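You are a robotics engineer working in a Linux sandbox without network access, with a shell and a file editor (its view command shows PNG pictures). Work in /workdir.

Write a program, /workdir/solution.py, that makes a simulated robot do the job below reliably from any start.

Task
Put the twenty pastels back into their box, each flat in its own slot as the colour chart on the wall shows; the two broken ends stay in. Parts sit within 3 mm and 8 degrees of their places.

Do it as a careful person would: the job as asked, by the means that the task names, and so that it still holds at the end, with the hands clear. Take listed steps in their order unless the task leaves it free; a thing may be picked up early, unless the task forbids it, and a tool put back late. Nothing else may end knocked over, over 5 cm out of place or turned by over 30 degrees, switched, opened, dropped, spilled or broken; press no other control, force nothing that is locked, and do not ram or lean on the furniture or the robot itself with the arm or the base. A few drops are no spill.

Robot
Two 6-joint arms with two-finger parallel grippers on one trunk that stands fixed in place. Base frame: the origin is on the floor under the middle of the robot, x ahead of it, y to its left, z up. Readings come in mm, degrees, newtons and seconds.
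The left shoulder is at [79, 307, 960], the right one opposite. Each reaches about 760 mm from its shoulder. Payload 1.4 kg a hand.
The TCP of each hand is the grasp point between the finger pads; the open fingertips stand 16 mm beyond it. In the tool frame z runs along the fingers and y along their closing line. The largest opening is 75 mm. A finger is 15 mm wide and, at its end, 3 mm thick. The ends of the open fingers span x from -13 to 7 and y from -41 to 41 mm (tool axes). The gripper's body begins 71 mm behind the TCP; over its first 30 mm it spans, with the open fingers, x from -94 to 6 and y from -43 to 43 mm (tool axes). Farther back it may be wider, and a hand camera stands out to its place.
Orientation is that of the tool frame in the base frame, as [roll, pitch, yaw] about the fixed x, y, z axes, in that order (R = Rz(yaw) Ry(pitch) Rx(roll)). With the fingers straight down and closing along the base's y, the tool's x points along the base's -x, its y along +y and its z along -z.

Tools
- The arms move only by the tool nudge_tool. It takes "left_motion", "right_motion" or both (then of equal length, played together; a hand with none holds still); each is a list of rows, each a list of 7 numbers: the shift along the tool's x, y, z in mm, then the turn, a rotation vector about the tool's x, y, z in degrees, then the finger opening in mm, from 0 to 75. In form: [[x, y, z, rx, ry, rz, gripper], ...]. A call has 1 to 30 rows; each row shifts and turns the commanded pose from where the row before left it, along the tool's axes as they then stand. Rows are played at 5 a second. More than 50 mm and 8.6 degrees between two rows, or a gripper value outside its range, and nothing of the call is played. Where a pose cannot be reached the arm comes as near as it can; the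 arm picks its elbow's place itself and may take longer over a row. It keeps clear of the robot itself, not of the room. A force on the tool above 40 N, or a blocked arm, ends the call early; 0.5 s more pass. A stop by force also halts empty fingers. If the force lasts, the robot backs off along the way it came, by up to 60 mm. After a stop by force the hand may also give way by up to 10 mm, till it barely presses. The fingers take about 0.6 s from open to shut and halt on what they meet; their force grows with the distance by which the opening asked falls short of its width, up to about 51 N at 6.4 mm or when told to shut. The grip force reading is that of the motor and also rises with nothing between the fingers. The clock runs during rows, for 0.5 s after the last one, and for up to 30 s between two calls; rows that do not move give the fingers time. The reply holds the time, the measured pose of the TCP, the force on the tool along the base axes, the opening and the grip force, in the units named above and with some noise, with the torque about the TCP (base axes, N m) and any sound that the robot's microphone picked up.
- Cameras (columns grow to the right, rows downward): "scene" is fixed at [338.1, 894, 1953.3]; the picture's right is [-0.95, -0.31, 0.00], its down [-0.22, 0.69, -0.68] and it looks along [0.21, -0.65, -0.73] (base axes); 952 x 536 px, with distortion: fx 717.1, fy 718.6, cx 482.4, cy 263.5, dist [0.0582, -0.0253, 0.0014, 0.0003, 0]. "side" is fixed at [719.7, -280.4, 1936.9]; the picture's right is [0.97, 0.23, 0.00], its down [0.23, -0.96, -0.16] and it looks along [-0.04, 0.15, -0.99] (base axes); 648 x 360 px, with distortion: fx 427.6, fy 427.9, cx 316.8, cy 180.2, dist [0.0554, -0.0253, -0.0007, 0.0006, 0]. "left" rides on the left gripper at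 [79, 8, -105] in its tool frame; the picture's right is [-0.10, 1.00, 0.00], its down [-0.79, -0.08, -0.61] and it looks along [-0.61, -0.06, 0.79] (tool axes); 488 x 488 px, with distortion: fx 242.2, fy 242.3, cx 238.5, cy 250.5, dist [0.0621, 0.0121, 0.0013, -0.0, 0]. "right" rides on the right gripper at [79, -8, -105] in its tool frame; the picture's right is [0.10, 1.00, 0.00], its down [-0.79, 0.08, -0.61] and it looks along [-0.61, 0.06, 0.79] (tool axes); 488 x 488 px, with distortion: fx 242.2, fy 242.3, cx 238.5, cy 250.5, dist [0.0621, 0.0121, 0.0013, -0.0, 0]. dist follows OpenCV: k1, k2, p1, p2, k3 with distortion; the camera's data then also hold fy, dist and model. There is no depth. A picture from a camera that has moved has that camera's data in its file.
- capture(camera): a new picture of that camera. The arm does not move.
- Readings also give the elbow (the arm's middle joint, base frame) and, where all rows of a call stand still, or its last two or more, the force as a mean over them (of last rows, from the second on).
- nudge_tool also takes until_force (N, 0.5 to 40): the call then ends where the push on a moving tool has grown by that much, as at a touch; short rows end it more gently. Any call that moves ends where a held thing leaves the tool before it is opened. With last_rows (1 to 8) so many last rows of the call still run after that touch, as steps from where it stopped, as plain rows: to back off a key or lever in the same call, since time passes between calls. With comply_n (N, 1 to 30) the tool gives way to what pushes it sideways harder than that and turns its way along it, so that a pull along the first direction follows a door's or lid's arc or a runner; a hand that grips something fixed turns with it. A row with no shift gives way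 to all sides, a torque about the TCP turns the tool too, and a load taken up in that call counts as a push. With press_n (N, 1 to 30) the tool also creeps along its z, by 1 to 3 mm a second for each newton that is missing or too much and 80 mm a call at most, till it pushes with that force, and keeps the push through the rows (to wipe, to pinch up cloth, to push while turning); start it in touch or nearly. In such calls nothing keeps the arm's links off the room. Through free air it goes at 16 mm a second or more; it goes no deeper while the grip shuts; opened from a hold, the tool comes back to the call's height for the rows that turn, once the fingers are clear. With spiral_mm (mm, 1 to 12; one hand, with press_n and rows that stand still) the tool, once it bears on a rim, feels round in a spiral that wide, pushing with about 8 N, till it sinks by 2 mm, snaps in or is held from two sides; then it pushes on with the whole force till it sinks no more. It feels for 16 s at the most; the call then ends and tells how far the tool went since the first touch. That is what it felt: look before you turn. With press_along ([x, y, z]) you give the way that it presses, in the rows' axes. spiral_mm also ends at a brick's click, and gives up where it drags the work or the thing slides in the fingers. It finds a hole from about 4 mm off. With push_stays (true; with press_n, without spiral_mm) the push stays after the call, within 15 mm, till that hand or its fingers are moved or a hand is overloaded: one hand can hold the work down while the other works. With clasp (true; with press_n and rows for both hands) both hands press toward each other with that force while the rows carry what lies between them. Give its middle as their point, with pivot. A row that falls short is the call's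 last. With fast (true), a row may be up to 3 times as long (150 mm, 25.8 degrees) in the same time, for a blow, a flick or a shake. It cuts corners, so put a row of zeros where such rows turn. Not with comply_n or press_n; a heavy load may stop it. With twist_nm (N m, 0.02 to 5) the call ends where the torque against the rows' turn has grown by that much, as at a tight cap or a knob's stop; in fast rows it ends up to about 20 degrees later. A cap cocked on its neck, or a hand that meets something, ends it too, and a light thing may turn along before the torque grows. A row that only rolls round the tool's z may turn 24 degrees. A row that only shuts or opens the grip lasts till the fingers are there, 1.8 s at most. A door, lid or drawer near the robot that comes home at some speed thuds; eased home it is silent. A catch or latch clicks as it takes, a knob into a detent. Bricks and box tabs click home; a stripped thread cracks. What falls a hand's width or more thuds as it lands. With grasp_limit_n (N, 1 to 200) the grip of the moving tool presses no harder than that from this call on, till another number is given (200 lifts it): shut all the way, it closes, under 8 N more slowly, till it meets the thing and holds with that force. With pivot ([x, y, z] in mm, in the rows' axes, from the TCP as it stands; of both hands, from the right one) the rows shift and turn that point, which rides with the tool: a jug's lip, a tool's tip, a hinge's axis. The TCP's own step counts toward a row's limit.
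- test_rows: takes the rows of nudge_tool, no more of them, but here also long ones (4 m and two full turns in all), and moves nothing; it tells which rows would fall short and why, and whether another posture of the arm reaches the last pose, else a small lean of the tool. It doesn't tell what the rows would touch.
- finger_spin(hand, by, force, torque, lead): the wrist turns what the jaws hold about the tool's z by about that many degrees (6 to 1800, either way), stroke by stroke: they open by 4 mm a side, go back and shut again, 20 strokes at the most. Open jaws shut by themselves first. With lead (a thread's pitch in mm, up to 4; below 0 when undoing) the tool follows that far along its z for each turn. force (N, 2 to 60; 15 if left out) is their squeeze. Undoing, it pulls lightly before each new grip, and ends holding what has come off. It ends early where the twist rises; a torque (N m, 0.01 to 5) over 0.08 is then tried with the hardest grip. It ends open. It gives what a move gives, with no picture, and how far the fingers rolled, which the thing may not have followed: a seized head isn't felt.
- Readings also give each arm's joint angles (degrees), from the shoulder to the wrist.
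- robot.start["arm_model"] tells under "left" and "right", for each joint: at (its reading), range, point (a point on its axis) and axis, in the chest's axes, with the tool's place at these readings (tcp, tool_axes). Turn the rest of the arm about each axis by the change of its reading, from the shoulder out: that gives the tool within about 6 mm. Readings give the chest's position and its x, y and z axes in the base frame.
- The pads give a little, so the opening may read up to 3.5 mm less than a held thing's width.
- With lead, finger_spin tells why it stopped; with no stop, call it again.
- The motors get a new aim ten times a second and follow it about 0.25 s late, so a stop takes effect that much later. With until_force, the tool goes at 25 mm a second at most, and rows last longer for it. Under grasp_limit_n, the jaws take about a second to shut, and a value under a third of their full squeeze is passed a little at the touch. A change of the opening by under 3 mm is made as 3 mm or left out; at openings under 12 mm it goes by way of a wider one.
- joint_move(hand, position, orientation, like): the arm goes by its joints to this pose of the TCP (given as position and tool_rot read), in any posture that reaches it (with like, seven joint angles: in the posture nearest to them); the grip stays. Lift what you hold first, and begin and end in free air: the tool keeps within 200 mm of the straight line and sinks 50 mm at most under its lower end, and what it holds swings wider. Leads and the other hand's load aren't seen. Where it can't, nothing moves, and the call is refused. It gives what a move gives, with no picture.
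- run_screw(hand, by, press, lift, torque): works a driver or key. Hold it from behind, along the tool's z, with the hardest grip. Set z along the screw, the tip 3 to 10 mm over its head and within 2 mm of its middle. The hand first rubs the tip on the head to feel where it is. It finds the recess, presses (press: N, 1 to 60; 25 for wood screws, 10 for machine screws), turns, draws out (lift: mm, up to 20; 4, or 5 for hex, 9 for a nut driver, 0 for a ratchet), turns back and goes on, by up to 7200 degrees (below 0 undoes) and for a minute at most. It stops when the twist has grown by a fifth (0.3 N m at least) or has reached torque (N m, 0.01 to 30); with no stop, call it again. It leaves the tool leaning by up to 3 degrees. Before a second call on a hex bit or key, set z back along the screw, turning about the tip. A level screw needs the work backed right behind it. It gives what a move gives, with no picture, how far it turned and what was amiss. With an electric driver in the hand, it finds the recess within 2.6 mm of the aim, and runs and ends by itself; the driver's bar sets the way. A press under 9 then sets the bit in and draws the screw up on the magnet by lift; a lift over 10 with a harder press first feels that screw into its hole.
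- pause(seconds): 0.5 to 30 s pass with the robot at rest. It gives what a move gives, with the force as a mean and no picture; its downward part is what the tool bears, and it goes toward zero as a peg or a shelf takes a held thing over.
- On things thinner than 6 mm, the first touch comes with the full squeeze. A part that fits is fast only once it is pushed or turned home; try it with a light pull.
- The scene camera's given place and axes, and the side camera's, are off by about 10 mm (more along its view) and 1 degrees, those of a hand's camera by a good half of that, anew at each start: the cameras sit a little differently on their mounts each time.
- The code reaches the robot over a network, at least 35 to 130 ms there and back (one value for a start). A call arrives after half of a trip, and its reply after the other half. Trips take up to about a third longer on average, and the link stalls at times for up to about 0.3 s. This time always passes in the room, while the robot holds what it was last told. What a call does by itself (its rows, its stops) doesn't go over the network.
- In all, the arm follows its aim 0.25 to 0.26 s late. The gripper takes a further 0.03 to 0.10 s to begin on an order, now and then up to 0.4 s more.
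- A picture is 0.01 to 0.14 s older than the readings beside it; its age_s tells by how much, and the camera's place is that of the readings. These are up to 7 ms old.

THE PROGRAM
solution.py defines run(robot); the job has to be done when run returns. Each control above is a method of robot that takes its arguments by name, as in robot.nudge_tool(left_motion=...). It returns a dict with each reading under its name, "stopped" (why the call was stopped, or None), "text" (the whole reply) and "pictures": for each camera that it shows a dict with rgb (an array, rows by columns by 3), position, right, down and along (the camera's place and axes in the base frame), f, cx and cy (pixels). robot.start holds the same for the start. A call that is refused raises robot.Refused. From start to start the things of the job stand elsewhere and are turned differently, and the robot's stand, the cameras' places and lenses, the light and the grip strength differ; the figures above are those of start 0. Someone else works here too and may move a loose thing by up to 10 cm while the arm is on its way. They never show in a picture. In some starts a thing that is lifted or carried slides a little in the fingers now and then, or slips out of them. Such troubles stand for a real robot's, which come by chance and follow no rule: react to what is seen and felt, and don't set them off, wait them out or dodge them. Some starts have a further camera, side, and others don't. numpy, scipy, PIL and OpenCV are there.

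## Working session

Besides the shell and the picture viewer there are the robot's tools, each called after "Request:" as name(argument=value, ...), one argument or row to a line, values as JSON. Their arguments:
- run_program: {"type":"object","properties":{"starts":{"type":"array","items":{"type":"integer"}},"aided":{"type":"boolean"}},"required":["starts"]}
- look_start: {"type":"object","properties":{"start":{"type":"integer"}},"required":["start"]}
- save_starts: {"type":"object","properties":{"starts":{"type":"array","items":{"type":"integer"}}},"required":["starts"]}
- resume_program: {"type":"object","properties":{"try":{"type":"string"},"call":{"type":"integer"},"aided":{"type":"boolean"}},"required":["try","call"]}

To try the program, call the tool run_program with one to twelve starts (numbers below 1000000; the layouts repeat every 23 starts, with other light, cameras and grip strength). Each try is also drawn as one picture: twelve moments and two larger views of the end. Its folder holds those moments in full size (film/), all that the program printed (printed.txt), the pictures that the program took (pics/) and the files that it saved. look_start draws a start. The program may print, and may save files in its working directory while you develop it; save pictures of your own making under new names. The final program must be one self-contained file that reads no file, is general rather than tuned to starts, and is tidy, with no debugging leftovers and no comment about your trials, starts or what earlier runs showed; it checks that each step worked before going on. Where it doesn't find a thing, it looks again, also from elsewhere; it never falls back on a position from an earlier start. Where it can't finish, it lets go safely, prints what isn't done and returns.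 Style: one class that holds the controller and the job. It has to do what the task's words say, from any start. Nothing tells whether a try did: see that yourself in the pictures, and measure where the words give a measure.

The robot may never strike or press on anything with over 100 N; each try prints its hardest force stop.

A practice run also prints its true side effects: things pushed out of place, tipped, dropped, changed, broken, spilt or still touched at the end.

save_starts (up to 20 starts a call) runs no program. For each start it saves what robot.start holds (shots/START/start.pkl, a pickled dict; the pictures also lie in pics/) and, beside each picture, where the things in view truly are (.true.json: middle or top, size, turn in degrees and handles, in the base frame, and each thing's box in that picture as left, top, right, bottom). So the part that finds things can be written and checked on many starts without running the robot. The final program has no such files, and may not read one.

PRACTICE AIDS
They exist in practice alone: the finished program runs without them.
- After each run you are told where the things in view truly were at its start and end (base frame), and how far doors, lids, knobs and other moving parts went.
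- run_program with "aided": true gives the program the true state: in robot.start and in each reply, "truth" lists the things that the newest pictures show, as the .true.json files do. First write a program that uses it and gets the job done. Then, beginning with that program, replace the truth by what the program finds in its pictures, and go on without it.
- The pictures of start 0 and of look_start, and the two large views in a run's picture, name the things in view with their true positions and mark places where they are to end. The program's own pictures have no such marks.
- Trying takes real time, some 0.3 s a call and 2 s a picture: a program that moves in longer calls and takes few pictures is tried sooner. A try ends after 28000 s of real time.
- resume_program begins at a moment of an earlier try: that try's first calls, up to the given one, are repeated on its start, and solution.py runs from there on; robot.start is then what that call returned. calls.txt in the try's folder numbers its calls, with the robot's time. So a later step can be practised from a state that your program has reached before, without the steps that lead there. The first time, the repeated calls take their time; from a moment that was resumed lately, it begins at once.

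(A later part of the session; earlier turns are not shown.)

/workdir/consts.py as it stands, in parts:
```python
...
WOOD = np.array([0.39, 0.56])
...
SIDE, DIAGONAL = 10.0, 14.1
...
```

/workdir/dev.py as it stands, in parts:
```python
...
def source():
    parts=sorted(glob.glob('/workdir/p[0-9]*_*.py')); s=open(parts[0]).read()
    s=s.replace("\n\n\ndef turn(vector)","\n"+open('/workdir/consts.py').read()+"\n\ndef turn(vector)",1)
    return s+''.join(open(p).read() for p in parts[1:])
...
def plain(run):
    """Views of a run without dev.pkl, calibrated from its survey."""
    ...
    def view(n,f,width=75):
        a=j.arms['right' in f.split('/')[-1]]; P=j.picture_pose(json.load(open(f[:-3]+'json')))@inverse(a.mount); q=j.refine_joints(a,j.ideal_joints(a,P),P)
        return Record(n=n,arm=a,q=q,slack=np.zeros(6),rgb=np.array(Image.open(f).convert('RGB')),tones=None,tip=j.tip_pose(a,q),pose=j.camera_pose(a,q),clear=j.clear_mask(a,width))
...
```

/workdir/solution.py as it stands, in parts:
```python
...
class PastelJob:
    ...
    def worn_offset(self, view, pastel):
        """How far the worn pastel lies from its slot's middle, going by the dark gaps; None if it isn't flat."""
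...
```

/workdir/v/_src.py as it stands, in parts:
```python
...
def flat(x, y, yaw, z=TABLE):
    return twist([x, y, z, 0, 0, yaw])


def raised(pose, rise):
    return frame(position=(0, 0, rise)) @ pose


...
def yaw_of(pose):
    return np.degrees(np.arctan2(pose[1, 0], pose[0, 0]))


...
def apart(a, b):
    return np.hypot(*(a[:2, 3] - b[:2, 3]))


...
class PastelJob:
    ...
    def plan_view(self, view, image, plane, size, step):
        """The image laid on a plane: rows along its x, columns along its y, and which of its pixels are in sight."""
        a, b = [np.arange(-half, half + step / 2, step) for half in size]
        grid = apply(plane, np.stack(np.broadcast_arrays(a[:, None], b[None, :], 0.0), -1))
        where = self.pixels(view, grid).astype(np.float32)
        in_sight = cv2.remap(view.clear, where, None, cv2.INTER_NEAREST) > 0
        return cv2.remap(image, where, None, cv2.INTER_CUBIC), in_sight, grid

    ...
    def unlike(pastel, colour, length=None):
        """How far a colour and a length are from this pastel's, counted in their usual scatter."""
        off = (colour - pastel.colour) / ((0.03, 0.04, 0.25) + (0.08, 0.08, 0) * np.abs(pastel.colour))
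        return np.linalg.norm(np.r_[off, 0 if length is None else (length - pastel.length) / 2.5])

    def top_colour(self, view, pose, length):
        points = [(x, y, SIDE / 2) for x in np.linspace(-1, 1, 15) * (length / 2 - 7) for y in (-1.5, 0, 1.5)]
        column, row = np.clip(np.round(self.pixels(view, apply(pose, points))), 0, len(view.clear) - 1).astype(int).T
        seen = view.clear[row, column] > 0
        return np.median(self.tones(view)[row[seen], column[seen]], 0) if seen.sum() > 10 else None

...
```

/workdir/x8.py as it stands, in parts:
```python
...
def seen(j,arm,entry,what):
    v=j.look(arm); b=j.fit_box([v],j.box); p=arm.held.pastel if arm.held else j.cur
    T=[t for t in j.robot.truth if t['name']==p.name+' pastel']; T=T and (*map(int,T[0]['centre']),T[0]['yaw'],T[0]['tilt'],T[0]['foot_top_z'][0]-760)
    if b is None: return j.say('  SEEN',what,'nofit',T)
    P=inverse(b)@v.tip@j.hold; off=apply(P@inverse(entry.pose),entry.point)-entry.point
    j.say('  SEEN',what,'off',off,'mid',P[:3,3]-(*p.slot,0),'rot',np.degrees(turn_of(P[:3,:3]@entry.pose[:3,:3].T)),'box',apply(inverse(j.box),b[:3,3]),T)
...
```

```bash
cd /workdir && cat ed.py; cat > e6.py <<'EOF'
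import glob
files=sorted(glob.glob('p?_*.py'))+['consts.py']
src={f:open(f).read() for f in files}
def S(a,b):
    hit=[f for f in files if a in src[f]]
    assert len(hit)==1 and src[hit[0]].count(a)==1,(a,hit)
    src[hit[0]]=src[hit[0]].replace(a,b)
def save():
    for f in files: open(f,'w').write(src[f])
EOF
cat > e7.py <<'EOF'
from e6 import *
S("HUE_SCALE = np.diag([1 / 0.11, 1 / 0.2])\n","""HUE_SCALE = np.diag([1 / 0.11, 1 / 0.2])
TONE_STEP = np.float32([0.03, 0.06, 0.08])      # differences of tone that just show
GLARING = ('yellow', 'light orange', 'dark orange')     # strong light pales these, till their hue is like the wood's
""")
S('''        off = (colour - pastel.colour) / ((0.03, 0.04, 0.25) + (0.08, 0.08, 0) * np.abs(pastel.colour))
        return np.linalg.norm(np.r_[off, 0 if length is None else (length - pastel.length) / 2.5])
''','''        paling = np.linspace(0, 0.6 * (pastel.name in GLARING), 13)[:, None]
        off = colour - pastel.colour + paling * np.r_[pastel.colour[:2] + WOOD, -0.5]
        off = np.c_[off / ((0.03, 0.04, 0.25) + (0.08, 0.08, 0) * np.abs(pastel.colour)), paling / 0.3]
        return np.hypot(np.linalg.norm(off, axis=1).min(), 0 if length is None else (length - pastel.length) / 2.5)
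''')
S('''    def sightings(self,''','''    def bar_map(self, view, pastel, plane, size, step):
        """Place by place, how clearly an even patch like the pastel's top, along the plane's x, stands out all round."""
        tones, clear, grid = self.plan_view(view, self.tones(view) / TONE_STEP, plane, size, step)
        layers = np.dstack([tones, (tones ** 2).sum(2), np.ones_like(clear)]) * clear[..., None]

        def mean(length, width, along=0.0, across=0.0):
            blurred = cv2.blur(layers, (int(width / step) | 1, int(length / step) | 1), borderType=cv2.BORDER_CONSTANT)
            blurred = np.roll(blurred, (round(along / step), round(across / step)), (0, 1))
            return blurred[..., :3] / (blurred[..., 4:] + 1e-3), blurred[..., 3], blurred[..., 4]

        top, squares, shown = mean(pastel.size - 3, SIDE - 3)
        flanks = [mean(pastel.size - 6, 1.5, 0, side * (SIDE / 2 + 1)) for side in (-1, 1)]
        flanks += [mean(1.5, SIDE - 3, side * (pastel.size / 2 + 1), 0) for side in (-1, 1)]
        contrast = np.prod([np.linalg.norm(top - tone, axis=2) * (share > 0.5) for tone, _, share in flanks], 0) ** 0.25
        uneven = np.abs(squares / (shown + 1e-3) - (top ** 2).sum(2))
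        return contrast / np.sqrt(1 + uneven) * (shown > 0.8), grid

    def fit_bar(self, view, pastel, pose):
        """The pose close to this one at which the pastel's top stands out most clearly, and how clearly."""
        options = []
        for yaw in range(-9, 10):
            plane = raised(pose, SIDE / 2) @ flat(0, 0, yaw, 0)
            score, grid = self.bar_map(view, pastel, plane, (pastel.size / 2 + 8, 13), 0.5)
            options.append((score.max(), *grid.reshape(-1, 3)[score.argmax(), :2], yaw_of(plane)))
        score, *place = max(options)
        return flat(*place, pose[2, 3]), score

    def bars(self, view, pastel, plane, half):
        """Sightings of a pastel by its shape, on a square of that plane, for when its hue doesn't set it off."""
        options, found = [], []
        for yaw in range(0, 180, 9):
            score, grid = self.bar_map(view, pastel, raised(plane, SIDE / 2) @ flat(0, 0, yaw, 0), (half, half), 1.5)
            peaks = (score == cv2.dilate(score, np.ones((15, 7)))) & (score > BAR / 2)
            options += [(peak, *place[:2], yaw_of(plane) + yaw) for peak, place in zip(score[peaks], grid[peaks])]
        for _, *place in sorted(options, reverse=True):
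            pose = flat(*place, plane[2, 3])
            colour, way = self.top_colour(view, pose, pastel.length), view.pose[:3, 3] - pose[:3, 3]
            slant = way[2] / np.linalg.norm(way)
            if (colour is None or self.unlike(pastel, colour) > 5 or slant < 0.6
                    or any(apart(seen.pose, pose) < 12 for seen in found)):
                continue
            pose, score = self.fit_bar(view, pastel, pose)
            found.append(Record(pose=pose, length=pastel.length, colour=self.top_colour(view, pose, pastel.length),
                                weight=slant ** 4, misfit=0.2 * BAR / (score + 1e-3)))
        return found

    def sightings(self,''')
S("GLARING = (","BAR = 2.0\nGLARING = (")
save()
EOF
python3 e7.py; cat > t150.py <<'EOF'
from dev import *
import time
j,V,N,get=plain('051_start147')
T={'dark orange':flat(551,238.5,118,765),'light orange':flat(594,-93,118,765)}
ims=[]
for name in T:
    p=next(p for p in j.pastels if p.name==name); t=time.time()
    for v in V:
        for s in j.bars(v,p,flat(*v.pose[:2,3],0,765),260):
            if s.colour is not None and s.misfit<.3: print(name,v.n,s.pose[:2,3].round(),round(yaw_of(s.pose)),f'score {.4/s.misfit:.1f} unlike {j.unlike(p,s.colour):.1f}','TRUE' if apart(s.pose,T[name])<8 else '')
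    print(time.time()-t)
EOF
python3 t150.py
```

```text
def sub(f,a,b,n=1):
    s=open(f).read(); assert s.count(a)>=1,(f,a); s=s.replace(a,b) if n==0 else s.replace(a,b,n); open(f,'w').write(s)
def between(f,a,b,new):
    s=open(f).read(); i=s.index(a); k=s.index(b,i) if b else len(s); open(f,'w').write(s[:i]+new+s[k:])
dark orange 6 [698.00 299.00] 27 score 3.4 unlike 6.5 
dark orange 6 [478.00 258.00] 18 score 2.2 unlike 2.0 
dark orange 6 [660.00 315.00] 100 score 2.3 unlike 8.3 
dark orange 6 [660.00 321.00] 91 score 4.7 unlike 8.4 
dark orange 6 [682.00 366.00] -3 score 2.6 unlike 7.6 
dark orange 6 [470.00 477.00] 88 score 2.5 unlike 2.7 
dark orange 6 [481.00 495.00] 90 score 1.9 unlike 2.8 
dark orange 6 [356.00 408.00] 89 score 2.9 unlike 7.3 
dark orange 6 [682.00 367.00] 173 score 2.6 unlike 7.6 
dark orange 6 [679.00 382.00] 153 score 2.3 unlike 4.0 
dark orange 6 [661.00 332.00] 87 score 6.6 unlike 8.2 
dark orange 6 [684.00 368.00] 0 score 2.4 unlike 6.8 
dark orange 6 [662.00 348.00] 78 score 3.2 unlike 7.5 
dark orange 6 [376.00 445.00] 61 score 2.4 unlike 1.7 
dark orange 6 [481.00 495.00] 87 score 2.0 unlike 2.8 
dark orange 6 [375.00 400.00] 57 score 2.2 unlike 1.6 
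dark orange 6 [663.00 349.00] 77 score 7.2 unlike 7.7 
dark orange 6 [472.00 272.00] 80 score 3.3 unlike 2.0 
dark orange 6 [504.00 232.00] 25 score 2.5 unlike 1.7 
dark orange 6 [503.00 228.00] 9 score 2.4 unlike 1.8 
dark orange 6 [660.00 349.00] 72 score 2.4 unlike 5.6 
dark orange 6 [509.00 371.00] 92 score 1.5 unlike 2.2 
dark orange 6 [664.00 385.00] 9 score 1.9 unlike 4.5 
dark orange 6 [358.00 483.00] 81 score 2.4 unlike 8.2 
dark orange 6 [506.00 235.00] 36 score 2.9 unlike 1.7 
dark orange 6 [368.00 400.00] 76 score 2.2 unlike 1.6 
dark orange 6 [374.00 442.00] 63 score 2.3 unlike 1.7 
dark orange 6 [376.00 486.00] 63 score 2.1 unlike 1.5 
dark orange 6 [488.00 463.00] 116 score 1.6 unlike 2.0 
dark orange 6 [430.00 261.00] 135 score 2.2 unlike 1.8 
dark orange 6 [393.00 252.00] 83 score 1.6 unlike 2.1 
dark orange 6 [662.00 351.00] 81 score 3.2 unlike 7.4 
dark orange 6 [651.00 380.00] 99 score 2.1 unlike 5.1 
dark orange 6 [503.00 232.00] 25 score 2.5 unlike 1.8 
dark orange 6 [423.00 267.00] 93 score 2.3 unlike 2.1 
dark orange 6 [478.00 260.00] 27 score 2.0 unlike 1.9 
dark orange 6 [378.00 490.00] 121 score 2.1 unlike 1.5 
dark orange 6 [377.00 407.00] 54 score 2.3 unlike 1.5 
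dark orange 6 [378.00 482.00] 124 score 2.3 unlike 1.5 
dark orange 6 [436.00 250.00] 145 score 2.0 unlike 1.9 
dark orange 6 [521.00 247.00] 101 score 1.5 unlike 1.7 
dark orange 6 [439.00 487.00] 93 score 2.1 unlike 1.9 
dark orange 6 [470.00 271.00] 82 score 3.4 unlike 2.0 
dark orange 6 [397.00 427.00] 21 score 2.0 unlike 1.5 
dark orange 6 [667.00 404.00] 92 score 2.3 unlike 4.9 
dark orange 6 [435.00 248.00] 153 score 1.7 unlike 1.9 
dark orange 6 [464.00 306.00] 110 score 1.7 unlike 2.4 
dark orange 6 [438.00 487.00] 90 score 2.1 unlike 1.9 
dark orange 6 [435.00 332.00] 83 score 1.5 unlike 2.3 
dark orange 6 [489.00 485.00] 97 score 2.1 unlike 2.5 
dark orange 6 [397.00 360.00] 81 score 1.5 unlike 2.7 
dark orange 6 [396.00 523.00] 8 score 1.5 unlike 1.6 
dark orange 6 [371.00 424.00] 105 score 4.3 unlike 1.7 
dark orange 6 [423.00 268.00] 99 score 2.1 unlike 2.0 
dark orange 6 [630.00 364.00] 99 score 1.4 unlike 4.0 
dark orange 6 [524.00 475.00] 90 score 1.9 unlike 3.0 
dark orange 6 [422.00 354.00] 84 score 1.5 unlike 1.8 
dark orange 6 [383.00 493.00] 141 score 2.3 unlike 1.5 
dark orange 6 [399.00 387.00] 95 score 1.5 unlike 2.7 
dark orange 6 [400.00 375.00] 81 score 1.6 unlike 2.8 
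dark orange 6 [484.00 281.00] 94 score 1.8 unlike 2.1 
dark orange 6 [372.00 508.00] 72 score 4.4 unlike 1.7 
dark orange 6 [677.00 411.00] 90 score 1.9 unlike 5.0 
dark orange 6 [459.00 418.00] 72 score 1.5 unlike 1.6 
dark orange 6 [623.00 345.00] -9 score 1.5 unlike 3.9 
dark orange 6 [509.00 366.00] 90 score 2.0 unlike 2.2 
dark orange 6 [566.00 458.00] 88 score 1.6 unlike 4.1 
dark orange 6 [632.00 312.00] 141 score 1.8 unlike 3.7 
dark orange 6 [646.00 339.00] 103 score 2.3 unlike 3.6 
dark orange 6 [489.00 489.00] 95 score 2.2 unlike 2.4 
dark orange 6 [509.00 364.00] 91 score 2.0 unlike 2.2 
dark orange 6 [522.00 242.00] 101 score 1.5 unlike 1.9 
dark orange 6 [497.00 445.00] 90 score 1.4 unlike 1.8 
dark orange 6 [723.00 305.00] 100 score 1.9 unlike 11.7 
dark orange 6 [351.00 510.00] 108 score 4.7 unlike 8.2 
dark orange 6 [429.00 389.00] 99 score 1.6 unlike 1.7 
dark orange 6 [421.00 356.00] 89 score 1.7 unlike 1.9 
dark orange 6 [647.00 334.00] 108 score 2.3 unlike 3.5 
dark orange 6 [484.00 369.00] 88 score 1.4 unlike 1.7 
dark orange 6 [654.00 380.00] 63 score 1.9 unlike 4.4 
dark orange 6 [421.00 368.00] 88 score 1.6 unlike 1.8 
dark orange 6 [459.00 254.00] 54 score 1.8 unlike 1.8 
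dark orange 6 [511.00 297.00] 126 score 1.5 unlike 2.5 
dark orange 6 [375.00 400.00] 54 score 2.1 unlike 1.6 
dark orange 6 [713.00 269.00] 95 score 2.1 unlike 5.0 
dark orange 6 [402.00 342.00] 90 score 1.5 unlike 2.6 
dark orange 6 [470.00 476.00] 81 score 2.9 unlike 2.7 
dark orange 6 [459.00 435.00] 89 score 1.5 unlike 1.7 
dark orange 6 [494.00 261.00] 6 score 2.0 unlike 2.0 
dark orange 6 [393.00 252.00] 84 score 1.5 unlike 2.1 
dark orange 6 [430.00 390.00] 99 score 1.6 unlike 1.8 
dark orange 6 [626.00 344.00] 0 score 1.5 unlike 3.8 
dark orange 6 [524.00 242.00] 109 score 1.5 unlike 1.8 
dark orange 6 [449.00 487.00] 99 score 1.6 unlike 2.0 
dark orange 6 [464.00 306.00] 110 score 1.6 unlike 2.4 
dark orange 6 [481.00 234.00] 33 score 1.9 unlike 9.2 
dark orange 6 [505.00 475.00] 129 score 1.7 unlike 2.0 
dark orange 6 [653.00 369.00] 42 score 2.3 unlike 4.2 
dark orange 6 [549.00 503.00] 72 score 1.6 unlike 2.2 
dark orange 6 [456.00 313.00] 72 score 1.8 unlike 2.6 
dark orange 6 [491.00 215.00] 54 score 1.8 unlike 1.9 
dark orange 6 [410.00 271.00] 115 score 1.5 unlike 2.7 
dark orange 6 [523.00 444.00] 89 score 1.4 unlike 2.3 
dark orange 6 [480.00 388.00] 144 score 1.4 unlike 1.8 
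dark orange 6 [414.00 451.00] 93 score 1.4 unlike 1.6 
dark orange 6 [530.00 272.00] 82 score 1.4 unlike 2.1 
dark orange 6 [661.00 396.00] 117 score 1.9 unlike 5.6 
dark orange 6 [470.00 307.00] 98 score 1.6 unlike 2.4 
dark orange 6 [631.00 407.00] 63 score 1.6 unlike 5.6 
dark orange 6 [512.00 399.00] 71 score 1.4 unlike 1.9 
dark orange 6 [351.00 379.00] 72 score 1.6 unlike 8.3 
dark orange 6 [520.00 223.00] 70 score 1.9 unlike 2.1 
dark orange 6 [507.00 496.00] 63 score 1.4 unlike 2.0 
dark orange 6 [557.00 427.00] 16 score 1.5 unlike 3.1 
dark orange 6 [611.00 432.00] 30 score 1.4 unlike 4.8 
dark orange 6 [669.00 395.00] 119 score 2.1 unlike 4.9 
dark orange 6 [637.00 336.00] 127 score 1.9 unlike 4.3 
dark orange 6 [515.00 441.00] 110 score 1.6 unlike 1.8 
dark orange 6 [497.00 444.00] 90 score 1.7 unlike 1.8 
dark orange 6 [373.00 441.00] 56 score 1.7 unlike 1.7 
dark orange 6 [534.00 443.00] 96 score 1.8 unlike 3.2 
dark orange 6 [527.00 303.00] 107 score 1.9 unlike 2.2 
dark orange 6 [507.00 499.00] 58 score 1.8 unlike 2.0 
dark orange 6 [518.00 259.00] 120 score 1.4 unlike 2.0 
dark orange 6 [610.00 431.00] 27 score 1.4 unlike 4.7 
dark orange 6 [424.00 266.00] 90 score 2.3 unlike 2.1 
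dark orange 6 [605.00 396.00] 99 score 1.4 unlike 3.6 
dark orange 9 [551.00 234.00] 117 score 4.2 unlike 1.4 TRUE
dark orange 9 [766.00 316.00] -9 score 2.8 unlike 5.4 
dark orange 9 [755.00 317.00] 0 score 2.6 unlike 5.5 
dark orange 9 [645.00 504.00] 90 score 2.4 unlike 5.1 
dark orange 9 [769.00 399.00] 85 score 2.2 unlike 3.3 
dark orange 9 [727.00 403.00] 89 score 3.2 unlike 2.2 
dark orange 9 [769.00 397.00] 90 score 2.1 unlike 3.2 
dark orange 9 [683.00 384.00] 153 score 2.6 unlike 2.7 
dark orange 9 [467.00 233.00] 27 score 2.0 unlike 10.2 
dark orange 9 [686.00 369.00] 172 score 2.9 unlike 7.5 
dark orange 9 [727.00 403.00] 90 score 3.2 unlike 2.2 
dark orange 9 [739.00 400.00] 84 score 2.0 unlike 3.1 
dark orange 9 [467.00 232.00] 33 score 2.0 unlike 10.1 
dark orange 9 [785.00 394.00] 101 score 2.2 unlike 2.6 
dark orange 9 [715.00 408.00] 72 score 2.5 unlike 3.6 
dark orange 9 [712.00 403.00] 63 score 2.4 unlike 3.8 
dark orange 9 [360.00 402.00] 95 score 3.0 unlike 8.4 
dark orange 9 [756.00 357.00] 7 score 4.2 unlike 8.7 
dark orange 9 [357.00 354.00] 83 score 3.1 unlike 9.0 
dark orange 9 [687.00 368.00] -5 score 3.1 unlike 7.6 
dark orange 9 [496.00 194.00] 117 score 2.4 unlike 2.3 
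dark orange 9 [604.00 204.00] 43 score 2.9 unlike 11.4 
dark orange 9 [581.00 241.00] 126 score 2.3 unlike 2.9 
dark orange 9 [720.00 360.00] 162 score 4.4 unlike 8.7 
dark orange 9 [683.00 385.00] 150 score 2.3 unlike 2.8 
dark orange 9 [755.00 357.00] 163 score 5.1 unlike 8.8 
dark orange 9 [359.00 395.00] 81 score 3.1 unlike 8.5 
dark orange 9 [501.00 358.00] 81 score 1.8 unlike 2.4 
dark orange 9 [390.00 436.00] 10 score 1.9 unlike 1.5 
dark orange 9 [600.00 234.00] 171 score 2.2 unlike 3.1 
dark orange 9 [495.00 272.00] 63 score 2.0 unlike 1.8 
dark orange 9 [670.00 413.00] 90 score 2.0 unlike 3.2 
dark orange 9 [501.00 256.00] 9 score 1.7 unlike 1.8 
dark orange 9 [589.00 234.00] 162 score 1.5 unlike 2.9 
dark orange 9 [714.00 402.00] 54 score 2.2 unlike 3.2 
dark orange 9 [356.00 338.00] 90 score 4.6 unlike 9.2 
dark orange 9 [670.00 460.00] 5 score 1.6 unlike 5.7 
dark orange 9 [708.00 409.00] 90 score 2.1 unlike 4.1 
dark orange 9 [528.00 206.00] 39 score 3.5 unlike 2.0 
dark orange 9 [501.00 257.00] 7 score 1.8 unlike 1.9 
dark orange 9 [673.00 413.00] 87 score 1.8 unlike 3.5 
dark orange 9 [472.00 377.00] 81 score 1.5 unlike 2.4 
dark orange 9 [751.00 402.00] 94 score 1.7 unlike 3.1 
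dark orange 9 [667.00 401.00] 95 score 3.7 unlike 3.0 
dark orange 9 [534.00 222.00] 126 score 3.9 unlike 2.5 
dark orange 9 [378.00 405.00] 61 score 2.2 unlike 1.7 
dark orange 9 [689.00 365.00] 7 score 3.0 unlike 8.2 
dark orange 9 [388.00 437.00] 27 score 2.9 unlike 1.5 
dark orange 9 [560.00 249.00] 117 score 1.9 unlike 2.0 
dark orange 9 [667.00 401.00] 93 score 3.7 unlike 2.9 
dark orange 9 [555.00 274.00] 133 score 1.9 unlike 2.0 
dark orange 9 [701.00 409.00] 89 score 2.1 unlike 4.3 
dark orange 9 [736.00 433.00] 99 score 2.0 unlike 3.8 
dark orange 9 [687.00 369.00] 0 score 2.6 unlike 7.1 
dark orange 9 [377.00 361.00] 72 score 2.3 unlike 2.0 
dark orange 9 [392.00 436.00] 22 score 2.0 unlike 1.5 
dark orange 9 [657.00 411.00] 110 score 2.7 unlike 3.6 
dark orange 9 [657.00 421.00] 111 score 2.0 unlike 3.9 
dark orange 9 [517.00 260.00] 31 score 2.5 unlike 1.7 
dark orange 9 [556.00 277.00] 144 score 1.9 unlike 2.1 
dark orange 9 [757.00 357.00] 10 score 3.3 unlike 8.7 
dark orange 9 [382.00 473.00] 73 score 1.8 unlike 1.6 
dark orange 9 [558.00 302.00] 72 score 2.4 unlike 2.0 
dark orange 9 [462.00 277.00] 95 score 2.5 unlike 2.3 
dark orange 9 [354.00 329.00] 74 score 3.1 unlike 9.2 
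dark orange 9 [500.00 357.00] 74 score 2.0 unlike 2.3 
dark orange 9 [736.00 424.00] 88 score 2.0 unlike 3.7 
dark orange 9 [576.00 448.00] 89 score 1.4 unlike 3.2 
dark orange 9 [425.00 359.00] 85 score 2.2 unlike 2.2 
dark orange 9 [356.00 444.00] 74 score 4.1 unlike 6.8 
dark orange 9 [491.00 487.00] 99 score 1.9 unlike 2.2 
dark orange 9 [360.00 398.00] 90 score 3.3 unlike 8.4 
dark orange 9 [677.00 400.00] 78 score 3.3 unlike 3.4 
dark orange 9 [556.00 348.00] 143 score 1.8 unlike 2.0 
dark orange 9 [740.00 392.00] 108 score 2.3 unlike 3.0 
dark orange 9 [503.00 366.00] 90 score 1.7 unlike 2.4 
dark orange 9 [492.00 258.00] 4 score 1.9 unlike 1.9 
dark orange 9 [654.00 410.00] 90 score 2.3 unlike 3.6 
dark orange 9 [741.00 388.00] 117 score 2.1 unlike 2.8 
dark orange 9 [685.00 394.00] 117 score 2.2 unlike 3.1 
dark orange 9 [386.00 431.00] 36 score 2.8 unlike 1.5 
dark orange 9 [374.00 407.00] 109 score 2.4 unlike 1.8 
dark orange 9 [559.00 276.00] 152 score 1.9 unlike 2.2 
dark orange 9 [513.00 443.00] 99 score 1.5 unlike 1.7 
dark orange 9 [739.00 355.00] 155 score 5.2 unlike 8.7 
dark orange 9 [536.00 304.00] 92 score 1.7 unlike 2.1 
dark orange 9 [537.00 294.00] 107 score 2.2 unlike 2.0 
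dark orange 9 [371.00 367.00] 77 score 2.3 unlike 2.0 
dark orange 9 [563.00 215.00] 135 score 2.3 unlike 1.6 
dark orange 9 [558.00 277.00] 147 score 2.0 unlike 2.1 
dark orange 9 [480.00 397.00] 18 score 1.4 unlike 2.1 
dark orange 9 [464.00 486.00] 88 score 1.4 unlike 2.2 
dark orange 9 [656.00 398.00] 107 score 3.3 unlike 3.3 
dark orange 9 [353.00 443.00] 108 score 4.3 unlike 6.8 
dark orange 9 [636.00 385.00] 66 score 2.3 unlike 3.2 
dark orange 9 [708.00 410.00] 87 score 2.2 unlike 4.1 
dark orange 9 [424.00 369.00] 90 score 1.8 unlike 2.1 
dark orange 9 [513.00 355.00] 94 score 1.3 unlike 2.3 
dark orange 9 [416.00 389.00] 81 score 1.5 unlike 2.2 
dark orange 9 [585.00 208.00] 36 score 5.1 unlike 3.1 
dark orange 9 [374.00 411.00] 72 score 2.5 unlike 1.8 
dark orange 9 [686.00 393.00] 126 score 2.2 unlike 3.0 
dark orange 9 [531.00 220.00] 135 score 2.5 unlike 2.4 
dark orange 9 [495.00 200.00] 117 score 2.0 unlike 2.3 
dark orange 9 [723.00 389.00] 45 score 2.1 unlike 1.9 
dark orange 9 [573.00 508.00] 94 score 1.6 unlike 3.5 
dark orange 9 [360.00 445.00] 90 score 5.1 unlike 6.8 
dark orange 9 [599.00 203.00] 54 score 1.8 unlike 9.4 
dark orange 9 [523.00 274.00] 71 score 1.4 unlike 2.0 
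dark orange 9 [673.00 391.00] 20 score 2.0 unlike 2.8 
dark orange 9 [740.00 434.00] 106 score 2.0 unlike 4.2 
dark orange 9 [559.00 275.00] 154 score 1.8 unlike 2.2 
dark orange 9 [692.00 383.00] 13 score 2.5 unlike 2.6 
dark orange 9 [361.00 449.00] 97 score 2.7 unlike 6.8 
dark orange 9 [465.00 277.00] 85 score 1.6 unlike 2.3 
dark orange 9 [386.00 466.00] 36 score 2.5 unlike 1.6 
dark orange 9 [667.00 356.00] 80 score 2.4 unlike 7.6 
dark orange 9 [416.00 388.00] 87 score 1.7 unlike 2.2 
dark orange 9 [491.00 490.00] 99 score 1.5 unlike 2.2 
dark orange 9 [572.00 515.00] 76 score 1.8 unlike 3.6 
dark orange 9 [495.00 379.00] 99 score 1.9 unlike 2.1 
dark orange 9 [514.00 503.00] 90 score 1.6 unlike 2.1 
dark orange 9 [525.00 390.00] 81 score 1.6 unlike 2.4 
dark orange 9 [425.00 425.00] 90 score 1.5 unlike 1.8 
dark orange 9 [537.00 378.00] 87 score 1.4 unlike 2.1 
dark orange 9 [397.00 385.00] 103 score 1.5 unlike 3.3 
dark orange 9 [499.00 229.00] 36 score 3.0 unlike 2.2 
dark orange 9 [450.00 397.00] 49 score 1.9 unlike 1.8 
dark orange 9 [570.00 502.00] 80 score 2.3 unlike 3.6 
dark orange 9 [534.00 447.00] 110 score 1.5 unlike 2.6 
dark orange 9 [577.00 385.00] 162 score 1.6 unlike 1.9 
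dark orange 9 [655.00 385.00] 100 score 3.1 unlike 2.6 
dark orange 9 [497.00 423.00] 103 score 1.4 unlike 1.8 
dark orange 9 [378.00 474.00] 97 score 1.7 unlike 1.6 
dark orange 9 [493.00 210.00] 144 score 2.0 unlike 2.1 
dark orange 9 [751.00 402.00] 92 score 1.6 unlike 3.0 
dark orange 9 [379.00 494.00] 60 score 1.7 unlike 1.6 
dark orange 9 [451.00 396.00] 45 score 1.8 unlike 1.8 
dark orange 9 [378.00 465.00] 113 score 2.1 unlike 1.5 
dark orange 9 [668.00 420.00] 81 score 1.4 unlike 3.0 
< truncated lines 272-7589 >
...24.00] 59 score 5.5 unlike 5.1 
light orange 84 [479.00 -328.00] 100 score 3.5 unlike 6.6 
light orange 84 [517.00 -142.00] 77 score 3.5 unlike 3.5 
light orange 84 [534.00 -328.00] 137 score 4.3 unlike 4.6 
light orange 84 [533.00 -140.00] 85 score 2.4 unlike 4.3 
light orange 84 [485.00 -73.00] 17 score 4.0 unlike 5.1 
light orange 84 [543.00 -394.00] 96 score 3.2 unlike 4.0 
light orange 84 [561.00 -296.00] 108 score 2.5 unlike 5.0 
light orange 84 [483.00 -70.00] 72 score 4.1 unlike 5.2 
light orange 84 [558.00 -297.00] 107 score 2.4 unlike 4.8 
light orange 84 [509.00 -317.00] 132 score 3.1 unlike 4.7 
light orange 84 [547.00 -311.00] 72 score 2.7 unlike 4.3 
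light orange 84 [535.00 -366.00] 144 score 3.1 unlike 4.6 
light orange 84 [522.00 -143.00] 77 score 3.9 unlike 4.1 
light orange 84 [514.00 -383.00] 90 score 3.0 unlike 4.2 
light orange 84 [515.00 -152.00] 88 score 2.5 unlike 3.6 
light orange 84 [422.00 -113.00] 99 score 1.8 unlike 5.3 
light orange 84 [547.00 -330.00] 9 score 3.5 unlike 4.9 
light orange 84 [667.00 -142.00] 162 score 2.2 unlike 4.8 
light orange 84 [595.00 -355.00] 81 score 2.8 unlike 5.8 
light orange 84 [360.00 -430.00] 120 score 2.9 unlike 4.8 
light orange 84 [536.00 -373.00] 126 score 2.7 unlike 4.5 
light orange 84 [533.00 -147.00] 89 score 4.6 unlike 4.4 
light orange 84 [515.00 -314.00] 116 score 3.4 unlike 4.6 
light orange 84 [583.00 -350.00] 92 score 3.0 unlike 3.8 
light orange 84 [509.00 -315.00] 128 score 2.6 unlike 4.8 
light orange 84 [497.00 -290.00] 34 score 3.0 unlike 5.1 
light orange 84 [513.00 -373.00] 99 score 2.4 unlike 4.2 
light orange 84 [583.00 -354.00] 72 score 2.4 unlike 4.1 
light orange 84 [575.00 -439.00] 87 score 1.9 unlike 4.3 
light orange 84 [479.00 -70.00] 81 score 2.2 unlike 5.3 
light orange 84 [548.00 -301.00] 80 score 2.4 unlike 4.3 
light orange 84 [515.00 -278.00] 72 score 1.6 unlike 4.5 
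light orange 84 [599.00 -359.00] 63 score 2.2 unlike 5.8 
light orange 84 [526.00 -232.00] 99 score 2.4 unlike 5.9 
light orange 84 [640.00 -158.00] 91 score 2.3 unlike 5.2 
light orange 84 [407.00 -116.00] 79 score 1.6 unlike 2.7 
light orange 84 [435.00 -142.00] 3 score 2.7 unlike 5.3 
light orange 84 [364.00 -462.00] 103 score 2.4 unlike 4.4 
light orange 84 [561.00 -289.00] 129 score 3.2 unlike 4.9 
light orange 84 [536.00 -135.00] 99 score 2.7 unlike 4.5 
light orange 84 [473.00 -124.00] 62 score 6.1 unlike 5.1 
light orange 84 [540.00 -294.00] 85 score 1.5 unlike 4.2 
light orange 84 [678.00 -153.00] 68 score 1.6 unlike 4.7 
light orange 84 [515.00 -143.00] 88 score 3.8 unlike 3.6 
light orange 84 [365.00 -429.00] 54 score 2.5 unlike 5.0 
light orange 84 [562.00 -373.00] 171 score 2.4 unlike 5.3 
light orange 84 [537.00 -122.00] 140 score 2.5 unlike 4.9 
light orange 84 [572.00 -420.00] 27 score 1.7 unlike 4.4 
light orange 84 [556.00 -331.00] 13 score 2.4 unlike 4.8 
light orange 84 [568.00 -125.00] 142 score 3.3 unlike 5.3 
light orange 84 [554.00 -422.00] 90 score 1.7 unlike 4.9 
light orange 84 [425.00 -124.00] 105 score 2.4 unlike 5.2 
light orange 84 [424.00 -123.00] 105 score 2.3 unlike 5.2 
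light orange 84 [525.00 -93.00] 160 score 3.6 unlike 32.7 
light orange 84 [416.00 -464.00] 87 score 1.8 unlike 4.7 
light orange 84 [575.00 -437.00] 87 score 2.1 unlike 4.4 
light orange 84 [635.00 -148.00] 54 score 2.2 unlike 6.0 
light orange 84 [393.00 -193.00] 86 score 1.6 unlike 6.8 
light orange 84 [515.00 -302.00] 72 score 1.5 unlike 4.5 
light orange 84 [539.00 -320.00] 171 score 1.4 unlike 4.5 
light orange 84 [669.00 -159.00] 95 score 2.2 unlike 4.6 
light orange 84 [486.00 -318.00] 102 score 3.6 unlike 4.9 
light orange 84 [382.00 -159.00] 72 score 1.8 unlike 6.6 
light orange 84 [545.00 -160.00] 131 score 1.9 unlike 4.8 
light orange 84 [587.00 -139.00] 88 score 1.6 unlike 5.3 
light orange 84 [359.00 -357.00] 106 score 4.9 unlike 7.4 
light orange 84 [575.00 -414.00] 180 score 2.0 unlike 4.6 
light orange 84 [386.00 -176.00] 108 score 2.0 unlike 6.9 
light orange 84 [338.00 -403.00] 108 score 4.4 unlike 5.9 
light orange 84 [516.00 -156.00] 117 score 2.0 unlike 4.0 
light orange 84 [474.00 -125.00] 66 score 4.8 unlike 5.1 
light orange 84 [501.00 -110.00] 127 score 2.7 unlike 5.7 
light orange 84 [340.00 -285.00] 72 score 4.5 unlike 5.7 
light orange 84 [339.00 -377.00] 72 score 5.0 unlike 5.9 
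light orange 84 [359.00 -433.00] 72 score 3.8 unlike 4.7 
light orange 84 [534.00 -165.00] 126 score 1.8 unlike 4.3 
light orange 84 [574.00 -120.00] 88 score 2.5 unlike 5.5 
light orange 84 [637.00 -150.00] 63 score 2.4 unlike 5.4 
light orange 84 [432.00 -458.00] 108 score 1.8 unlike 7.3 
light orange 84 [338.00 -440.00] 107 score 4.4 unlike 6.0 
light orange 84 [338.00 -429.00] 72 score 4.3 unlike 6.0 
light orange 84 [340.00 -272.00] 108 score 4.4 unlike 5.7 
light orange 84 [424.00 -181.00] 95 score 1.5 unlike 6.0 
light orange 84 [573.00 -119.00] 88 score 2.5 unlike 5.5 
light orange 84 [420.00 -131.00] 72 score 1.6 unlike 5.0 
light orange 84 [535.00 -156.00] 72 score 2.3 unlike 4.3 
light orange 84 [358.00 -482.00] 109 score 2.1 unlike 5.0 
light orange 84 [339.00 -419.00] 72 score 4.5 unlike 6.0 
light orange 84 [423.00 -179.00] 101 score 1.6 unlike 6.0 
light orange 84 [381.00 -172.00] 133 score 1.7 unlike 6.7 
light orange 84 [407.00 -130.00] 90 score 1.9 unlike 2.7 
light orange 84 [339.00 -296.00] 108 score 4.8 unlike 5.8 
light orange 84 [533.00 -128.00] 117 score 3.2 unlike 4.6 
light orange 84 [563.00 -137.00] 120 score 1.8 unlike 5.0 
light orange 84 [338.00 -378.00] 108 score 4.7 unlike 5.9 
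light orange 84 [677.00 -148.00] 63 score 1.8 unlike 4.7 
light orange 84 [566.00 -125.00] 142 score 3.2 unlike 5.1 
light orange 84 [603.00 -93.00] 135 score 2.2 unlike 6.5 
light orange 84 [505.00 -298.00] 54 score 1.6 unlike 4.8 
light orange 84 [383.00 -169.00] 130 score 1.8 unlike 6.8 
light orange 84 [522.00 -195.00] 54 score 1.9 unlike 11.1 
light orange 84 [582.00 -350.00] 90 score 2.9 unlike 3.8 
light orange 84 [393.00 -188.00] 88 score 1.5 unlike 6.6 
light orange 84 [560.00 -354.00] 36 score 2.2 unlike 5.4 
light orange 84 [416.00 -469.00] 72 score 1.8 unlike 4.7 
light orange 84 [532.00 -316.00] 162 score 1.4 unlike 4.5 
light orange 84 [681.00 -154.00] 81 score 1.7 unlike 4.8 
light orange 84 [517.00 -196.00] 45 score 1.6 unlike 11.3 
light orange 84 [605.00 -91.00] 126 score 3.7 unlike 6.1 
light orange 84 [645.00 -152.00] 63 score 1.5 unlike 4.8 
light orange 84 [425.00 -145.00] 15 score 1.5 unlike 5.1 
light orange 84 [481.00 -344.00] 83 score 2.5 unlike 6.0 
light orange 87 [537.00 -371.00] 135 score 4.5 unlike 4.7 
light orange 87 [545.00 -309.00] 63 score 2.5 unlike 4.1 
light orange 87 [504.00 -298.00] 91 score 3.5 unlike 5.2 
light orange 87 [535.00 -368.00] 139 score 5.1 unlike 4.7 
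light orange 87 [529.00 -327.00] 153 score 3.4 unlike 4.5 
light orange 87 [493.00 -300.00] 104 score 4.7 unlike 4.7 
light orange 87 [557.00 -302.00] 126 score 2.4 unlike 4.6 
light orange 87 [522.00 -324.00] 162 score 3.1 unlike 4.5 
light orange 87 [478.00 -316.00] 140 score 5.0 unlike 7.7 
light orange 87 [518.00 -455.00] 93 score 2.5 unlike 3.6 
light orange 87 [521.00 -390.00] 84 score 4.3 unlike 5.2 
light orange 87 [576.00 -291.00] 88 score 2.0 unlike 4.5 
light orange 87 [505.00 -250.00] 144 score 2.5 unlike 4.2 
light orange 87 [537.00 -335.00] -9 score 1.9 unlike 4.7 
light orange 87 [343.00 -479.00] 98 score 3.0 unlike 5.9 
light orange 87 [517.00 -386.00] 95 score 3.5 unlike 5.1 
light orange 87 [628.00 -332.00] 154 score 2.7 unlike 4.6 
light orange 87 [574.00 -439.00] 92 score 1.9 unlike 4.4 
light orange 87 [369.00 -504.00] 117 score 2.5 unlike 6.8 
light orange 87 [565.00 -290.00] 144 score 2.7 unlike 4.8 
light orange 87 [362.00 -452.00] 63 score 2.3 unlike 4.7 
light orange 87 [521.00 -397.00] 75 score 2.6 unlike 5.1 
light orange 87 [520.00 -389.00] 86 score 4.1 unlike 5.2 
light orange 87 [612.00 -466.00] 83 score 2.9 unlike 4.6 
light orange 87 [520.00 -250.00] 99 score 3.2 unlike 4.1 
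light orange 87 [364.00 -446.00] 58 score 3.1 unlike 4.7 
light orange 87 [511.00 -288.00] 43 score 1.8 unlike 4.5 
light orange 87 [541.00 -323.00] 9 score 2.1 unlike 4.4 
light orange 87 [519.00 -447.00] 85 score 2.1 unlike 3.6 
light orange 87 [540.00 -326.00] 18 score 2.2 unlike 4.5 
light orange 87 [520.00 -290.00] 45 score 2.3 unlike 4.6 
light orange 87 [495.00 -258.00] 72 score 2.5 unlike 4.4 
light orange 87 [514.00 -491.00] 75 score 2.1 unlike 4.6 
light orange 87 [342.00 -498.00] 81 score 3.8 unlike 6.0 
light orange 87 [557.00 -285.00] 147 score 1.7 unlike 4.7 
light orange 87 [517.00 -301.00] 69 score 2.9 unlike 4.3 
light orange 87 [534.00 -366.00] 144 score 4.8 unlike 4.7 
light orange 87 [519.00 -250.00] 100 score 3.2 unlike 4.1 
light orange 87 [526.00 -284.00] 18 score 1.5 unlike 4.4 
light orange 87 [521.00 -400.00] 75 score 2.9 unlike 5.1 
light orange 87 [532.00 -438.00] 44 score 2.1 unlike 3.3 
light orange 87 [547.00 -230.00] 69 score 1.8 unlike 5.1 
light orange 87 [363.00 -450.00] 61 score 3.0 unlike 4.6 
light orange 87 [518.00 -254.00] 106 score 3.5 unlike 4.2 
light orange 87 [529.00 -428.00] 54 score 2.2 unlike 4.0 
light orange 87 [548.00 -305.00] 82 score 2.2 unlike 4.3 
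light orange 87 [342.00 -451.00] 99 score 4.0 unlike 6.0 
light orange 87 [545.00 -400.00] 9 score 1.6 unlike 4.7 
light orange 87 [545.00 -301.00] 108 score 1.8 unlike 4.1 
light orange 87 [519.00 -399.00] 81 score 2.7 unlike 5.2 
light orange 87 [542.00 -441.00] 77 score 2.7 unlike 2.9 
light orange 87 [586.00 -225.00] 126 score 1.8 unlike 5.4 
light orange 87 [519.00 -447.00] 85 score 2.1 unlike 3.6 
light orange 87 [531.00 -282.00] 167 score 2.0 unlike 4.3 
light orange 87 [495.00 -298.00] 105 score 4.1 unlike 4.8 
light orange 87 [626.00 -334.00] 23 score 2.2 unlike 4.9 
light orange 87 [471.00 -216.00] 169 score 1.9 unlike 5.3 
light orange 87 [489.00 -199.00] 54 score 1.6 unlike 4.7 
light orange 87 [609.00 -441.00] 108 score 2.5 unlike 4.6 
light orange 87 [584.00 -273.00] 38 score 1.6 unlike 5.6 
light orange 87 [542.00 -441.00] 78 score 2.1 unlike 2.9 
light orange 87 [517.00 -279.00] 72 score 1.6 unlike 4.4 
light orange 87 [522.00 -235.00] 60 score 1.9 unlike 4.0 
light orange 87 [539.00 -458.00] 69 score 1.8 unlike 3.1 
light orange 87 [540.00 -304.00] 87 score 1.6 unlike 4.1 
light orange 87 [648.00 -340.00] 36 score 2.4 unlike 4.7 
light orange 87 [365.00 -451.00] 53 score 2.6 unlike 4.9 
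light orange 87 [527.00 -459.00] 99 score 1.9 unlike 3.5 
light orange 87 [600.00 -440.00] 88 score 1.7 unlike 4.9 
light orange 87 [485.00 -206.00] 81 score 2.5 unlike 4.3 
light orange 87 [339.00 -405.00] 108 score 4.4 unlike 5.9 
light orange 87 [549.00 -222.00] 74 score 2.3 unlike 5.1 
light orange 87 [514.00 -316.00] 14 score 2.9 unlike 4.6 
light orange 87 [599.00 -428.00] 130 score 1.3 unlike 4.7 
light orange 87 [516.00 -203.00] 54 score 4.6 unlike 10.6 
light orange 87 [690.00 -343.00] 135 score 2.4 unlike 4.8 
light orange 87 [527.00 -457.00] 103 score 2.2 unlike 3.5 
light orange 87 [341.00 -503.00] 75 score 3.1 unlike 6.0 
light orange 87 [560.00 -414.00] 153 score 1.4 unlike 4.7 
light orange 87 [543.00 -457.00] 54 score 1.8 unlike 3.3 
light orange 87 [537.00 -460.00] 72 score 1.7 unlike 3.0 
light orange 87 [472.00 -216.00] 170 score 2.1 unlike 5.2 
light orange 87 [339.00 -384.00] 108 score 4.4 unlike 5.9 
light orange 87 [628.00 -337.00] 19 score 2.6 unlike 4.7 
light orange 87 [531.00 -459.00] 99 score 1.7 unlike 3.5 
light orange 87 [509.00 -483.00] 84 score 1.8 unlike 4.9 
light orange 87 [534.00 -459.00] 90 score 1.5 unlike 3.2 
light orange 87 [602.00 -496.00] 90 score 2.2 unlike 4.5 
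light orange 87 [582.00 -333.00] 112 score 1.7 unlike 3.7 
light orange 87 [514.00 -206.00] 54 score 1.8 unlike 10.7 
light orange 87 [365.00 -444.00] 45 score 2.2 unlike 4.9 
light orange 87 [572.00 -296.00] 153 score 1.9 unlike 4.9 
light orange 87 [519.00 -398.00] 90 score 2.4 unlike 5.2 
light orange 87 [541.00 -439.00] 78 score 2.3 unlike 3.0 
light orange 87 [590.00 -272.00] 54 score 2.3 unlike 6.2 
light orange 87 [524.00 -431.00] 63 score 2.0 unlike 4.0 
light orange 87 [556.00 -481.00] 90 score 1.6 unlike 4.7 
light orange 87 [358.00 -450.00] 65 score 2.1 unlike 4.5 
light orange 87 [546.00 -439.00] 90 score 2.1 unlike 3.0 
light orange 87 [499.00 -556.00] 77 score 1.5 unlike 7.3 
light orange 87 [595.00 -432.00] 122 score 2.0 unlike 4.6 
light orange 87 [593.00 -473.00] 18 score 2.1 unlike 4.8 
light orange 87 [509.00 -312.00] 27 score 2.3 unlike 4.8 
light orange 87 [520.00 -448.00] 81 score 2.0 unlike 3.5 
light orange 87 [570.00 -297.00] 158 score 1.9 unlike 4.9 
light orange 87 [505.00 -245.00] 46 score 1.7 unlike 4.5 
light orange 87 [361.00 -430.00] 91 score 1.6 unlike 4.5 
light orange 87 [549.00 -448.00] 90 score 1.9 unlike 3.4 
light orange 87 [337.00 -455.00] 111 score 4.7 unlike 6.0 
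light orange 87 [553.00 -533.00] 88 score 1.4 unlike 4.6 
light orange 91 [502.00 -248.00] 144 score 2.6 unlike 4.3 
light orange 91 [503.00 -291.00] 89 score 3.0 unlike 5.3 
light orange 91 [503.00 -291.00] 90 score 2.9 unlike 5.3 
light orange 91 [531.00 -285.00] 117 score 2.7 unlike 4.8 
light orange 91 [537.00 -325.00] 7 score 2.6 unlike 4.9 
light orange 91 [531.00 -281.00] 125 score 2.5 unlike 4.8 
light orange 91 [499.00 -291.00] 90 score 3.6 unlike 5.3 
light orange 91 [519.00 -260.00] 113 score 2.3 unlike 4.5 
light orange 91 [554.00 -299.00] 101 score 2.2 unlike 4.7 
light orange 91 [518.00 -202.00] 51 score 7.0 unlike 11.5 
light orange 91 [514.00 -142.00] 84 score 1.9 unlike 4.4 
light orange 91 [516.00 -271.00] 72 score 1.9 unlike 4.7 
light orange 91 [493.00 -256.00] 77 score 3.0 unlike 4.4 
light orange 91 [518.00 -204.00] 52 score 4.4 unlike 11.5 
light orange 91 [421.00 -111.00] 95 score 2.0 unlike 6.1 
light orange 91 [555.00 -290.00] 128 score 3.5 unlike 5.0 
light orange 91 [520.00 -204.00] 45 score 2.6 unlike 11.3 
light orange 91 [494.00 -249.00] 72 score 2.4 unlike 4.4 
light orange 91 [522.00 -297.00] 54 score 2.0 unlike 4.5 
light orange 91 [410.00 -171.00] 25 score 1.5 unlike 5.4 
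light orange 91 [394.00 -197.00] 89 score 2.0 unlike 6.2 
light orange 91 [388.00 -141.00] 83 score 2.1 unlike 5.7 
light orange 91 [513.00 -255.00] 108 score 3.6 unlike 4.0 
light orange 91 [513.00 -147.00] 88 score 2.4 unlike 4.5 
light orange 91 [411.00 -208.00] 105 score 1.5 unlike 4.4 
light orange 91 [503.00 -245.00] 144 score 2.6 unlike 4.3 
light orange 91 [506.00 -252.00] 90 score 4.0 unlike 4.6 
light orange 91 [494.00 -291.00] 99 score 3.4 unlike 5.1 
light orange 91 [424.00 -111.00] 86 score 2.0 unlike 6.2 
light orange 91 [506.00 -242.00] 162 score 1.8 unlike 4.4 
light orange 91 [435.00 -174.00] 72 score 1.7 unlike 6.0 
light orange 91 [515.00 -274.00] 1 score 1.5 unlike 4.7 
light orange 91 [402.00 -114.00] 84 score 1.8 unlike 4.5 
light orange 91 [394.00 -196.00] 90 score 2.1 unlike 6.2 
141.60306668281555
```

```bash
cd /workdir && md5sum solution.py final_v1.py && grep -c "bar_map" p3_pastel.py
cat > t151.py <<'EOF'
from dev import *
import time
def bar_map(self, view, pastel, plane, size, step):
    tones, clear, grid = self.plan_view(view, self.tones(view) / TONE_STEP, plane, size, step)
    layers = np.dstack([tones, clear]) * clear[..., None]
    def mean(length, width):
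        b = cv2.blur(layers, (int(width / step) | 1, int(length / step) | 1), borderType=cv2.BORDER_CONSTANT)
        return np.dstack([b[..., :3] / (b[..., 3:] + 1e-3), b[...,3]])
    def at(im,along,across): return np.roll(im,(round(along/step),round(across/step)),(0,1))
    L=pastel.size; third=(L-4)/3
    inner,side,end=mean(third,SIDE-3),mean(third,2),mean(2,SIDE-3)
    tops=[at(inner,k*third,0) for k in(-1,0,1)]
    pairs=[(tops[k+1],at(side,k*third,s*(SIDE/2+1.3))) for k in(-1,0,1) for s in(-1,1)]+[(tops[k+1],at(end,k*(L/2+1.3),0)) for k in(-1,1)]
    C=np.array([np.linalg.norm((a-b)[...,:3],axis=2)*(np.minimum(a,b)[...,3]>.5) for a,b in pairs])
    U=np.maximum(np.linalg.norm((tops[0]-tops[1])[...,:3],axis=2),np.linalg.norm((tops[2]-tops[1])[...,:3],axis=2))
    return C,U,tops[1][...,:3]*TONE_STEP,grid
def unl(p,top):
    pal=np.linspace(0,.6,7)[:,None,None,None]
    off=(top-p.colour+pal*np.r_[p.colour[:2]+WOOD,-.5])/((.03,.04,.25)+(.08,.08,0)*np.abs(p.colour))
    return np.sqrt(((off**2).sum(-1)+(pal[...,0]/.3)**2).min(0))
j,V,N,get=plain('051_start147')
T={'dark orange':flat(551,238.5,118,765),'light orange':flat(594,-93,118,765)}
variants={'min':lambda C,U:C.min(0),'harm':lambda C,U:8/(1/(C+1e-3)).sum(0),'harmU':lambda C,U:8/(1/(C+1e-3)).sum(0)/np.sqrt(1+(U/2)**2),'minU':lambda C,U:C.min(0)/np.sqrt(1+(U/2)**2)}
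for name in T:
    p=next(p for p in j.pastels if p.name==name); t=time.time(); R={k:([],[]) for k in variants}
    for v in V:
        best={k:[0,(0,)] for k in variants}
        for yaw in range(0,180,9):
            C,U,top,g=bar_map(j,v,p,flat(*v.pose[:2,3],yaw,770),(230,230),1.5); way=v.pose[:3,3]-g; ok=(way[...,2]/np.linalg.norm(way,axis=2)>.65)&(unl(p,top)<3.5)
            near=np.hypot(*(g[...,:2]-T[name][:2,3]).transpose(2,0,1))<14
            for k,f in variants.items():
                s=f(C,U)*ok; best[k][0]=max(best[k][0],(s*near).max()); s=s*~near; best[k][1]=max(best[k][1],(round(float(s.max()),1),*g.reshape(-1,3)[s.argmax(),:2].round().astype(int).tolist()))
        for k in variants: R[k][0].append(round(float(best[k][0]),1)); R[k][1].append(best[k][1])
    for k in variants: print(name,k,'true',sorted(R[k][0])[::-1][:6],'false',sorted(R[k][1])[::-1][:6])
    print(round(time.time()-t))
EOF
python3 t151.py
```

```text
3419118ef18ae88c6bcb0e04157ca047  solution.py
3419118ef18ae88c6bcb0e04157ca047  final_v1.py
3
dark orange min true [4.7, 4.1, 3.9, 3.6, 0.0, 0.0] false [(7.4, 482, -104), (6.6, 483, -99), (6.6, 478, -94), (6.3, 480, -91), (6.2, 618, -121), (6.1, 552, -251)]
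dark orange harm true [6.9, 5.9, 5.3, 5.1, 0.0, 0.0] false [(13.1, 484, -101), (11.9, 484, -101), (11.4, 478, -93), (11.1, 495, -94), (10.9, 499, -95), (10.6, 480, -91)]
dark orange harmU true [5.4, 5.0, 3.7, 2.6, 0.0, 0.0] false [(7.2, 400, -13), (6.8, 471, 43), (6.8, 463, -74), (6.7, 409, 89), (6.5, 464, -81), (6.5, 438, 144)]
dark orange minU true [3.9, 3.7, 2.0, 1.9, 0.0, 0.0] false [(4.3, 512, -196), (4.0, 471, 43), (3.8, 552, -251), (3.8, 464, 24), (3.8, 409, 89), (3.7, 463, -74)]
30
light orange min true [7.7, 7.2, 6.4, 6.0, 1.7, 1.7] false [(8.9, 496, -92), (8.2, 494, -92), (7.6, 498, -98), (6.9, 497, -92), (6.9, 493, -88), (6.7, 496, -92)]
light orange harm true [12.2, 10.8, 9.8, 7.8, 3.3, 2.5] false [(13.6, 494, -89), (12.6, 496, -92), (12.6, 493, -92), (12.1, 497, -98), (11.5, 497, -94), (11.2, 497, -94)]
light orange harmU true [10.2, 8.6, 7.6, 4.6, 0.9, 0.6] false [(7.5, 528, -87), (7.3, 519, -105), (6.4, 603, 196), (4.9, 530, -103), (4.6, 652, 64), (4.5, 517, -99)]
light orange minU true [6.3, 5.1, 3.5, 2.4, 0.5, 0.4] false [(3.9, 520, -106), (3.3, 603, 196), (3.2, 528, -87), (3.1, 650, 64), (2.8, 649, 70), (2.6, 530, -103)]
28
```

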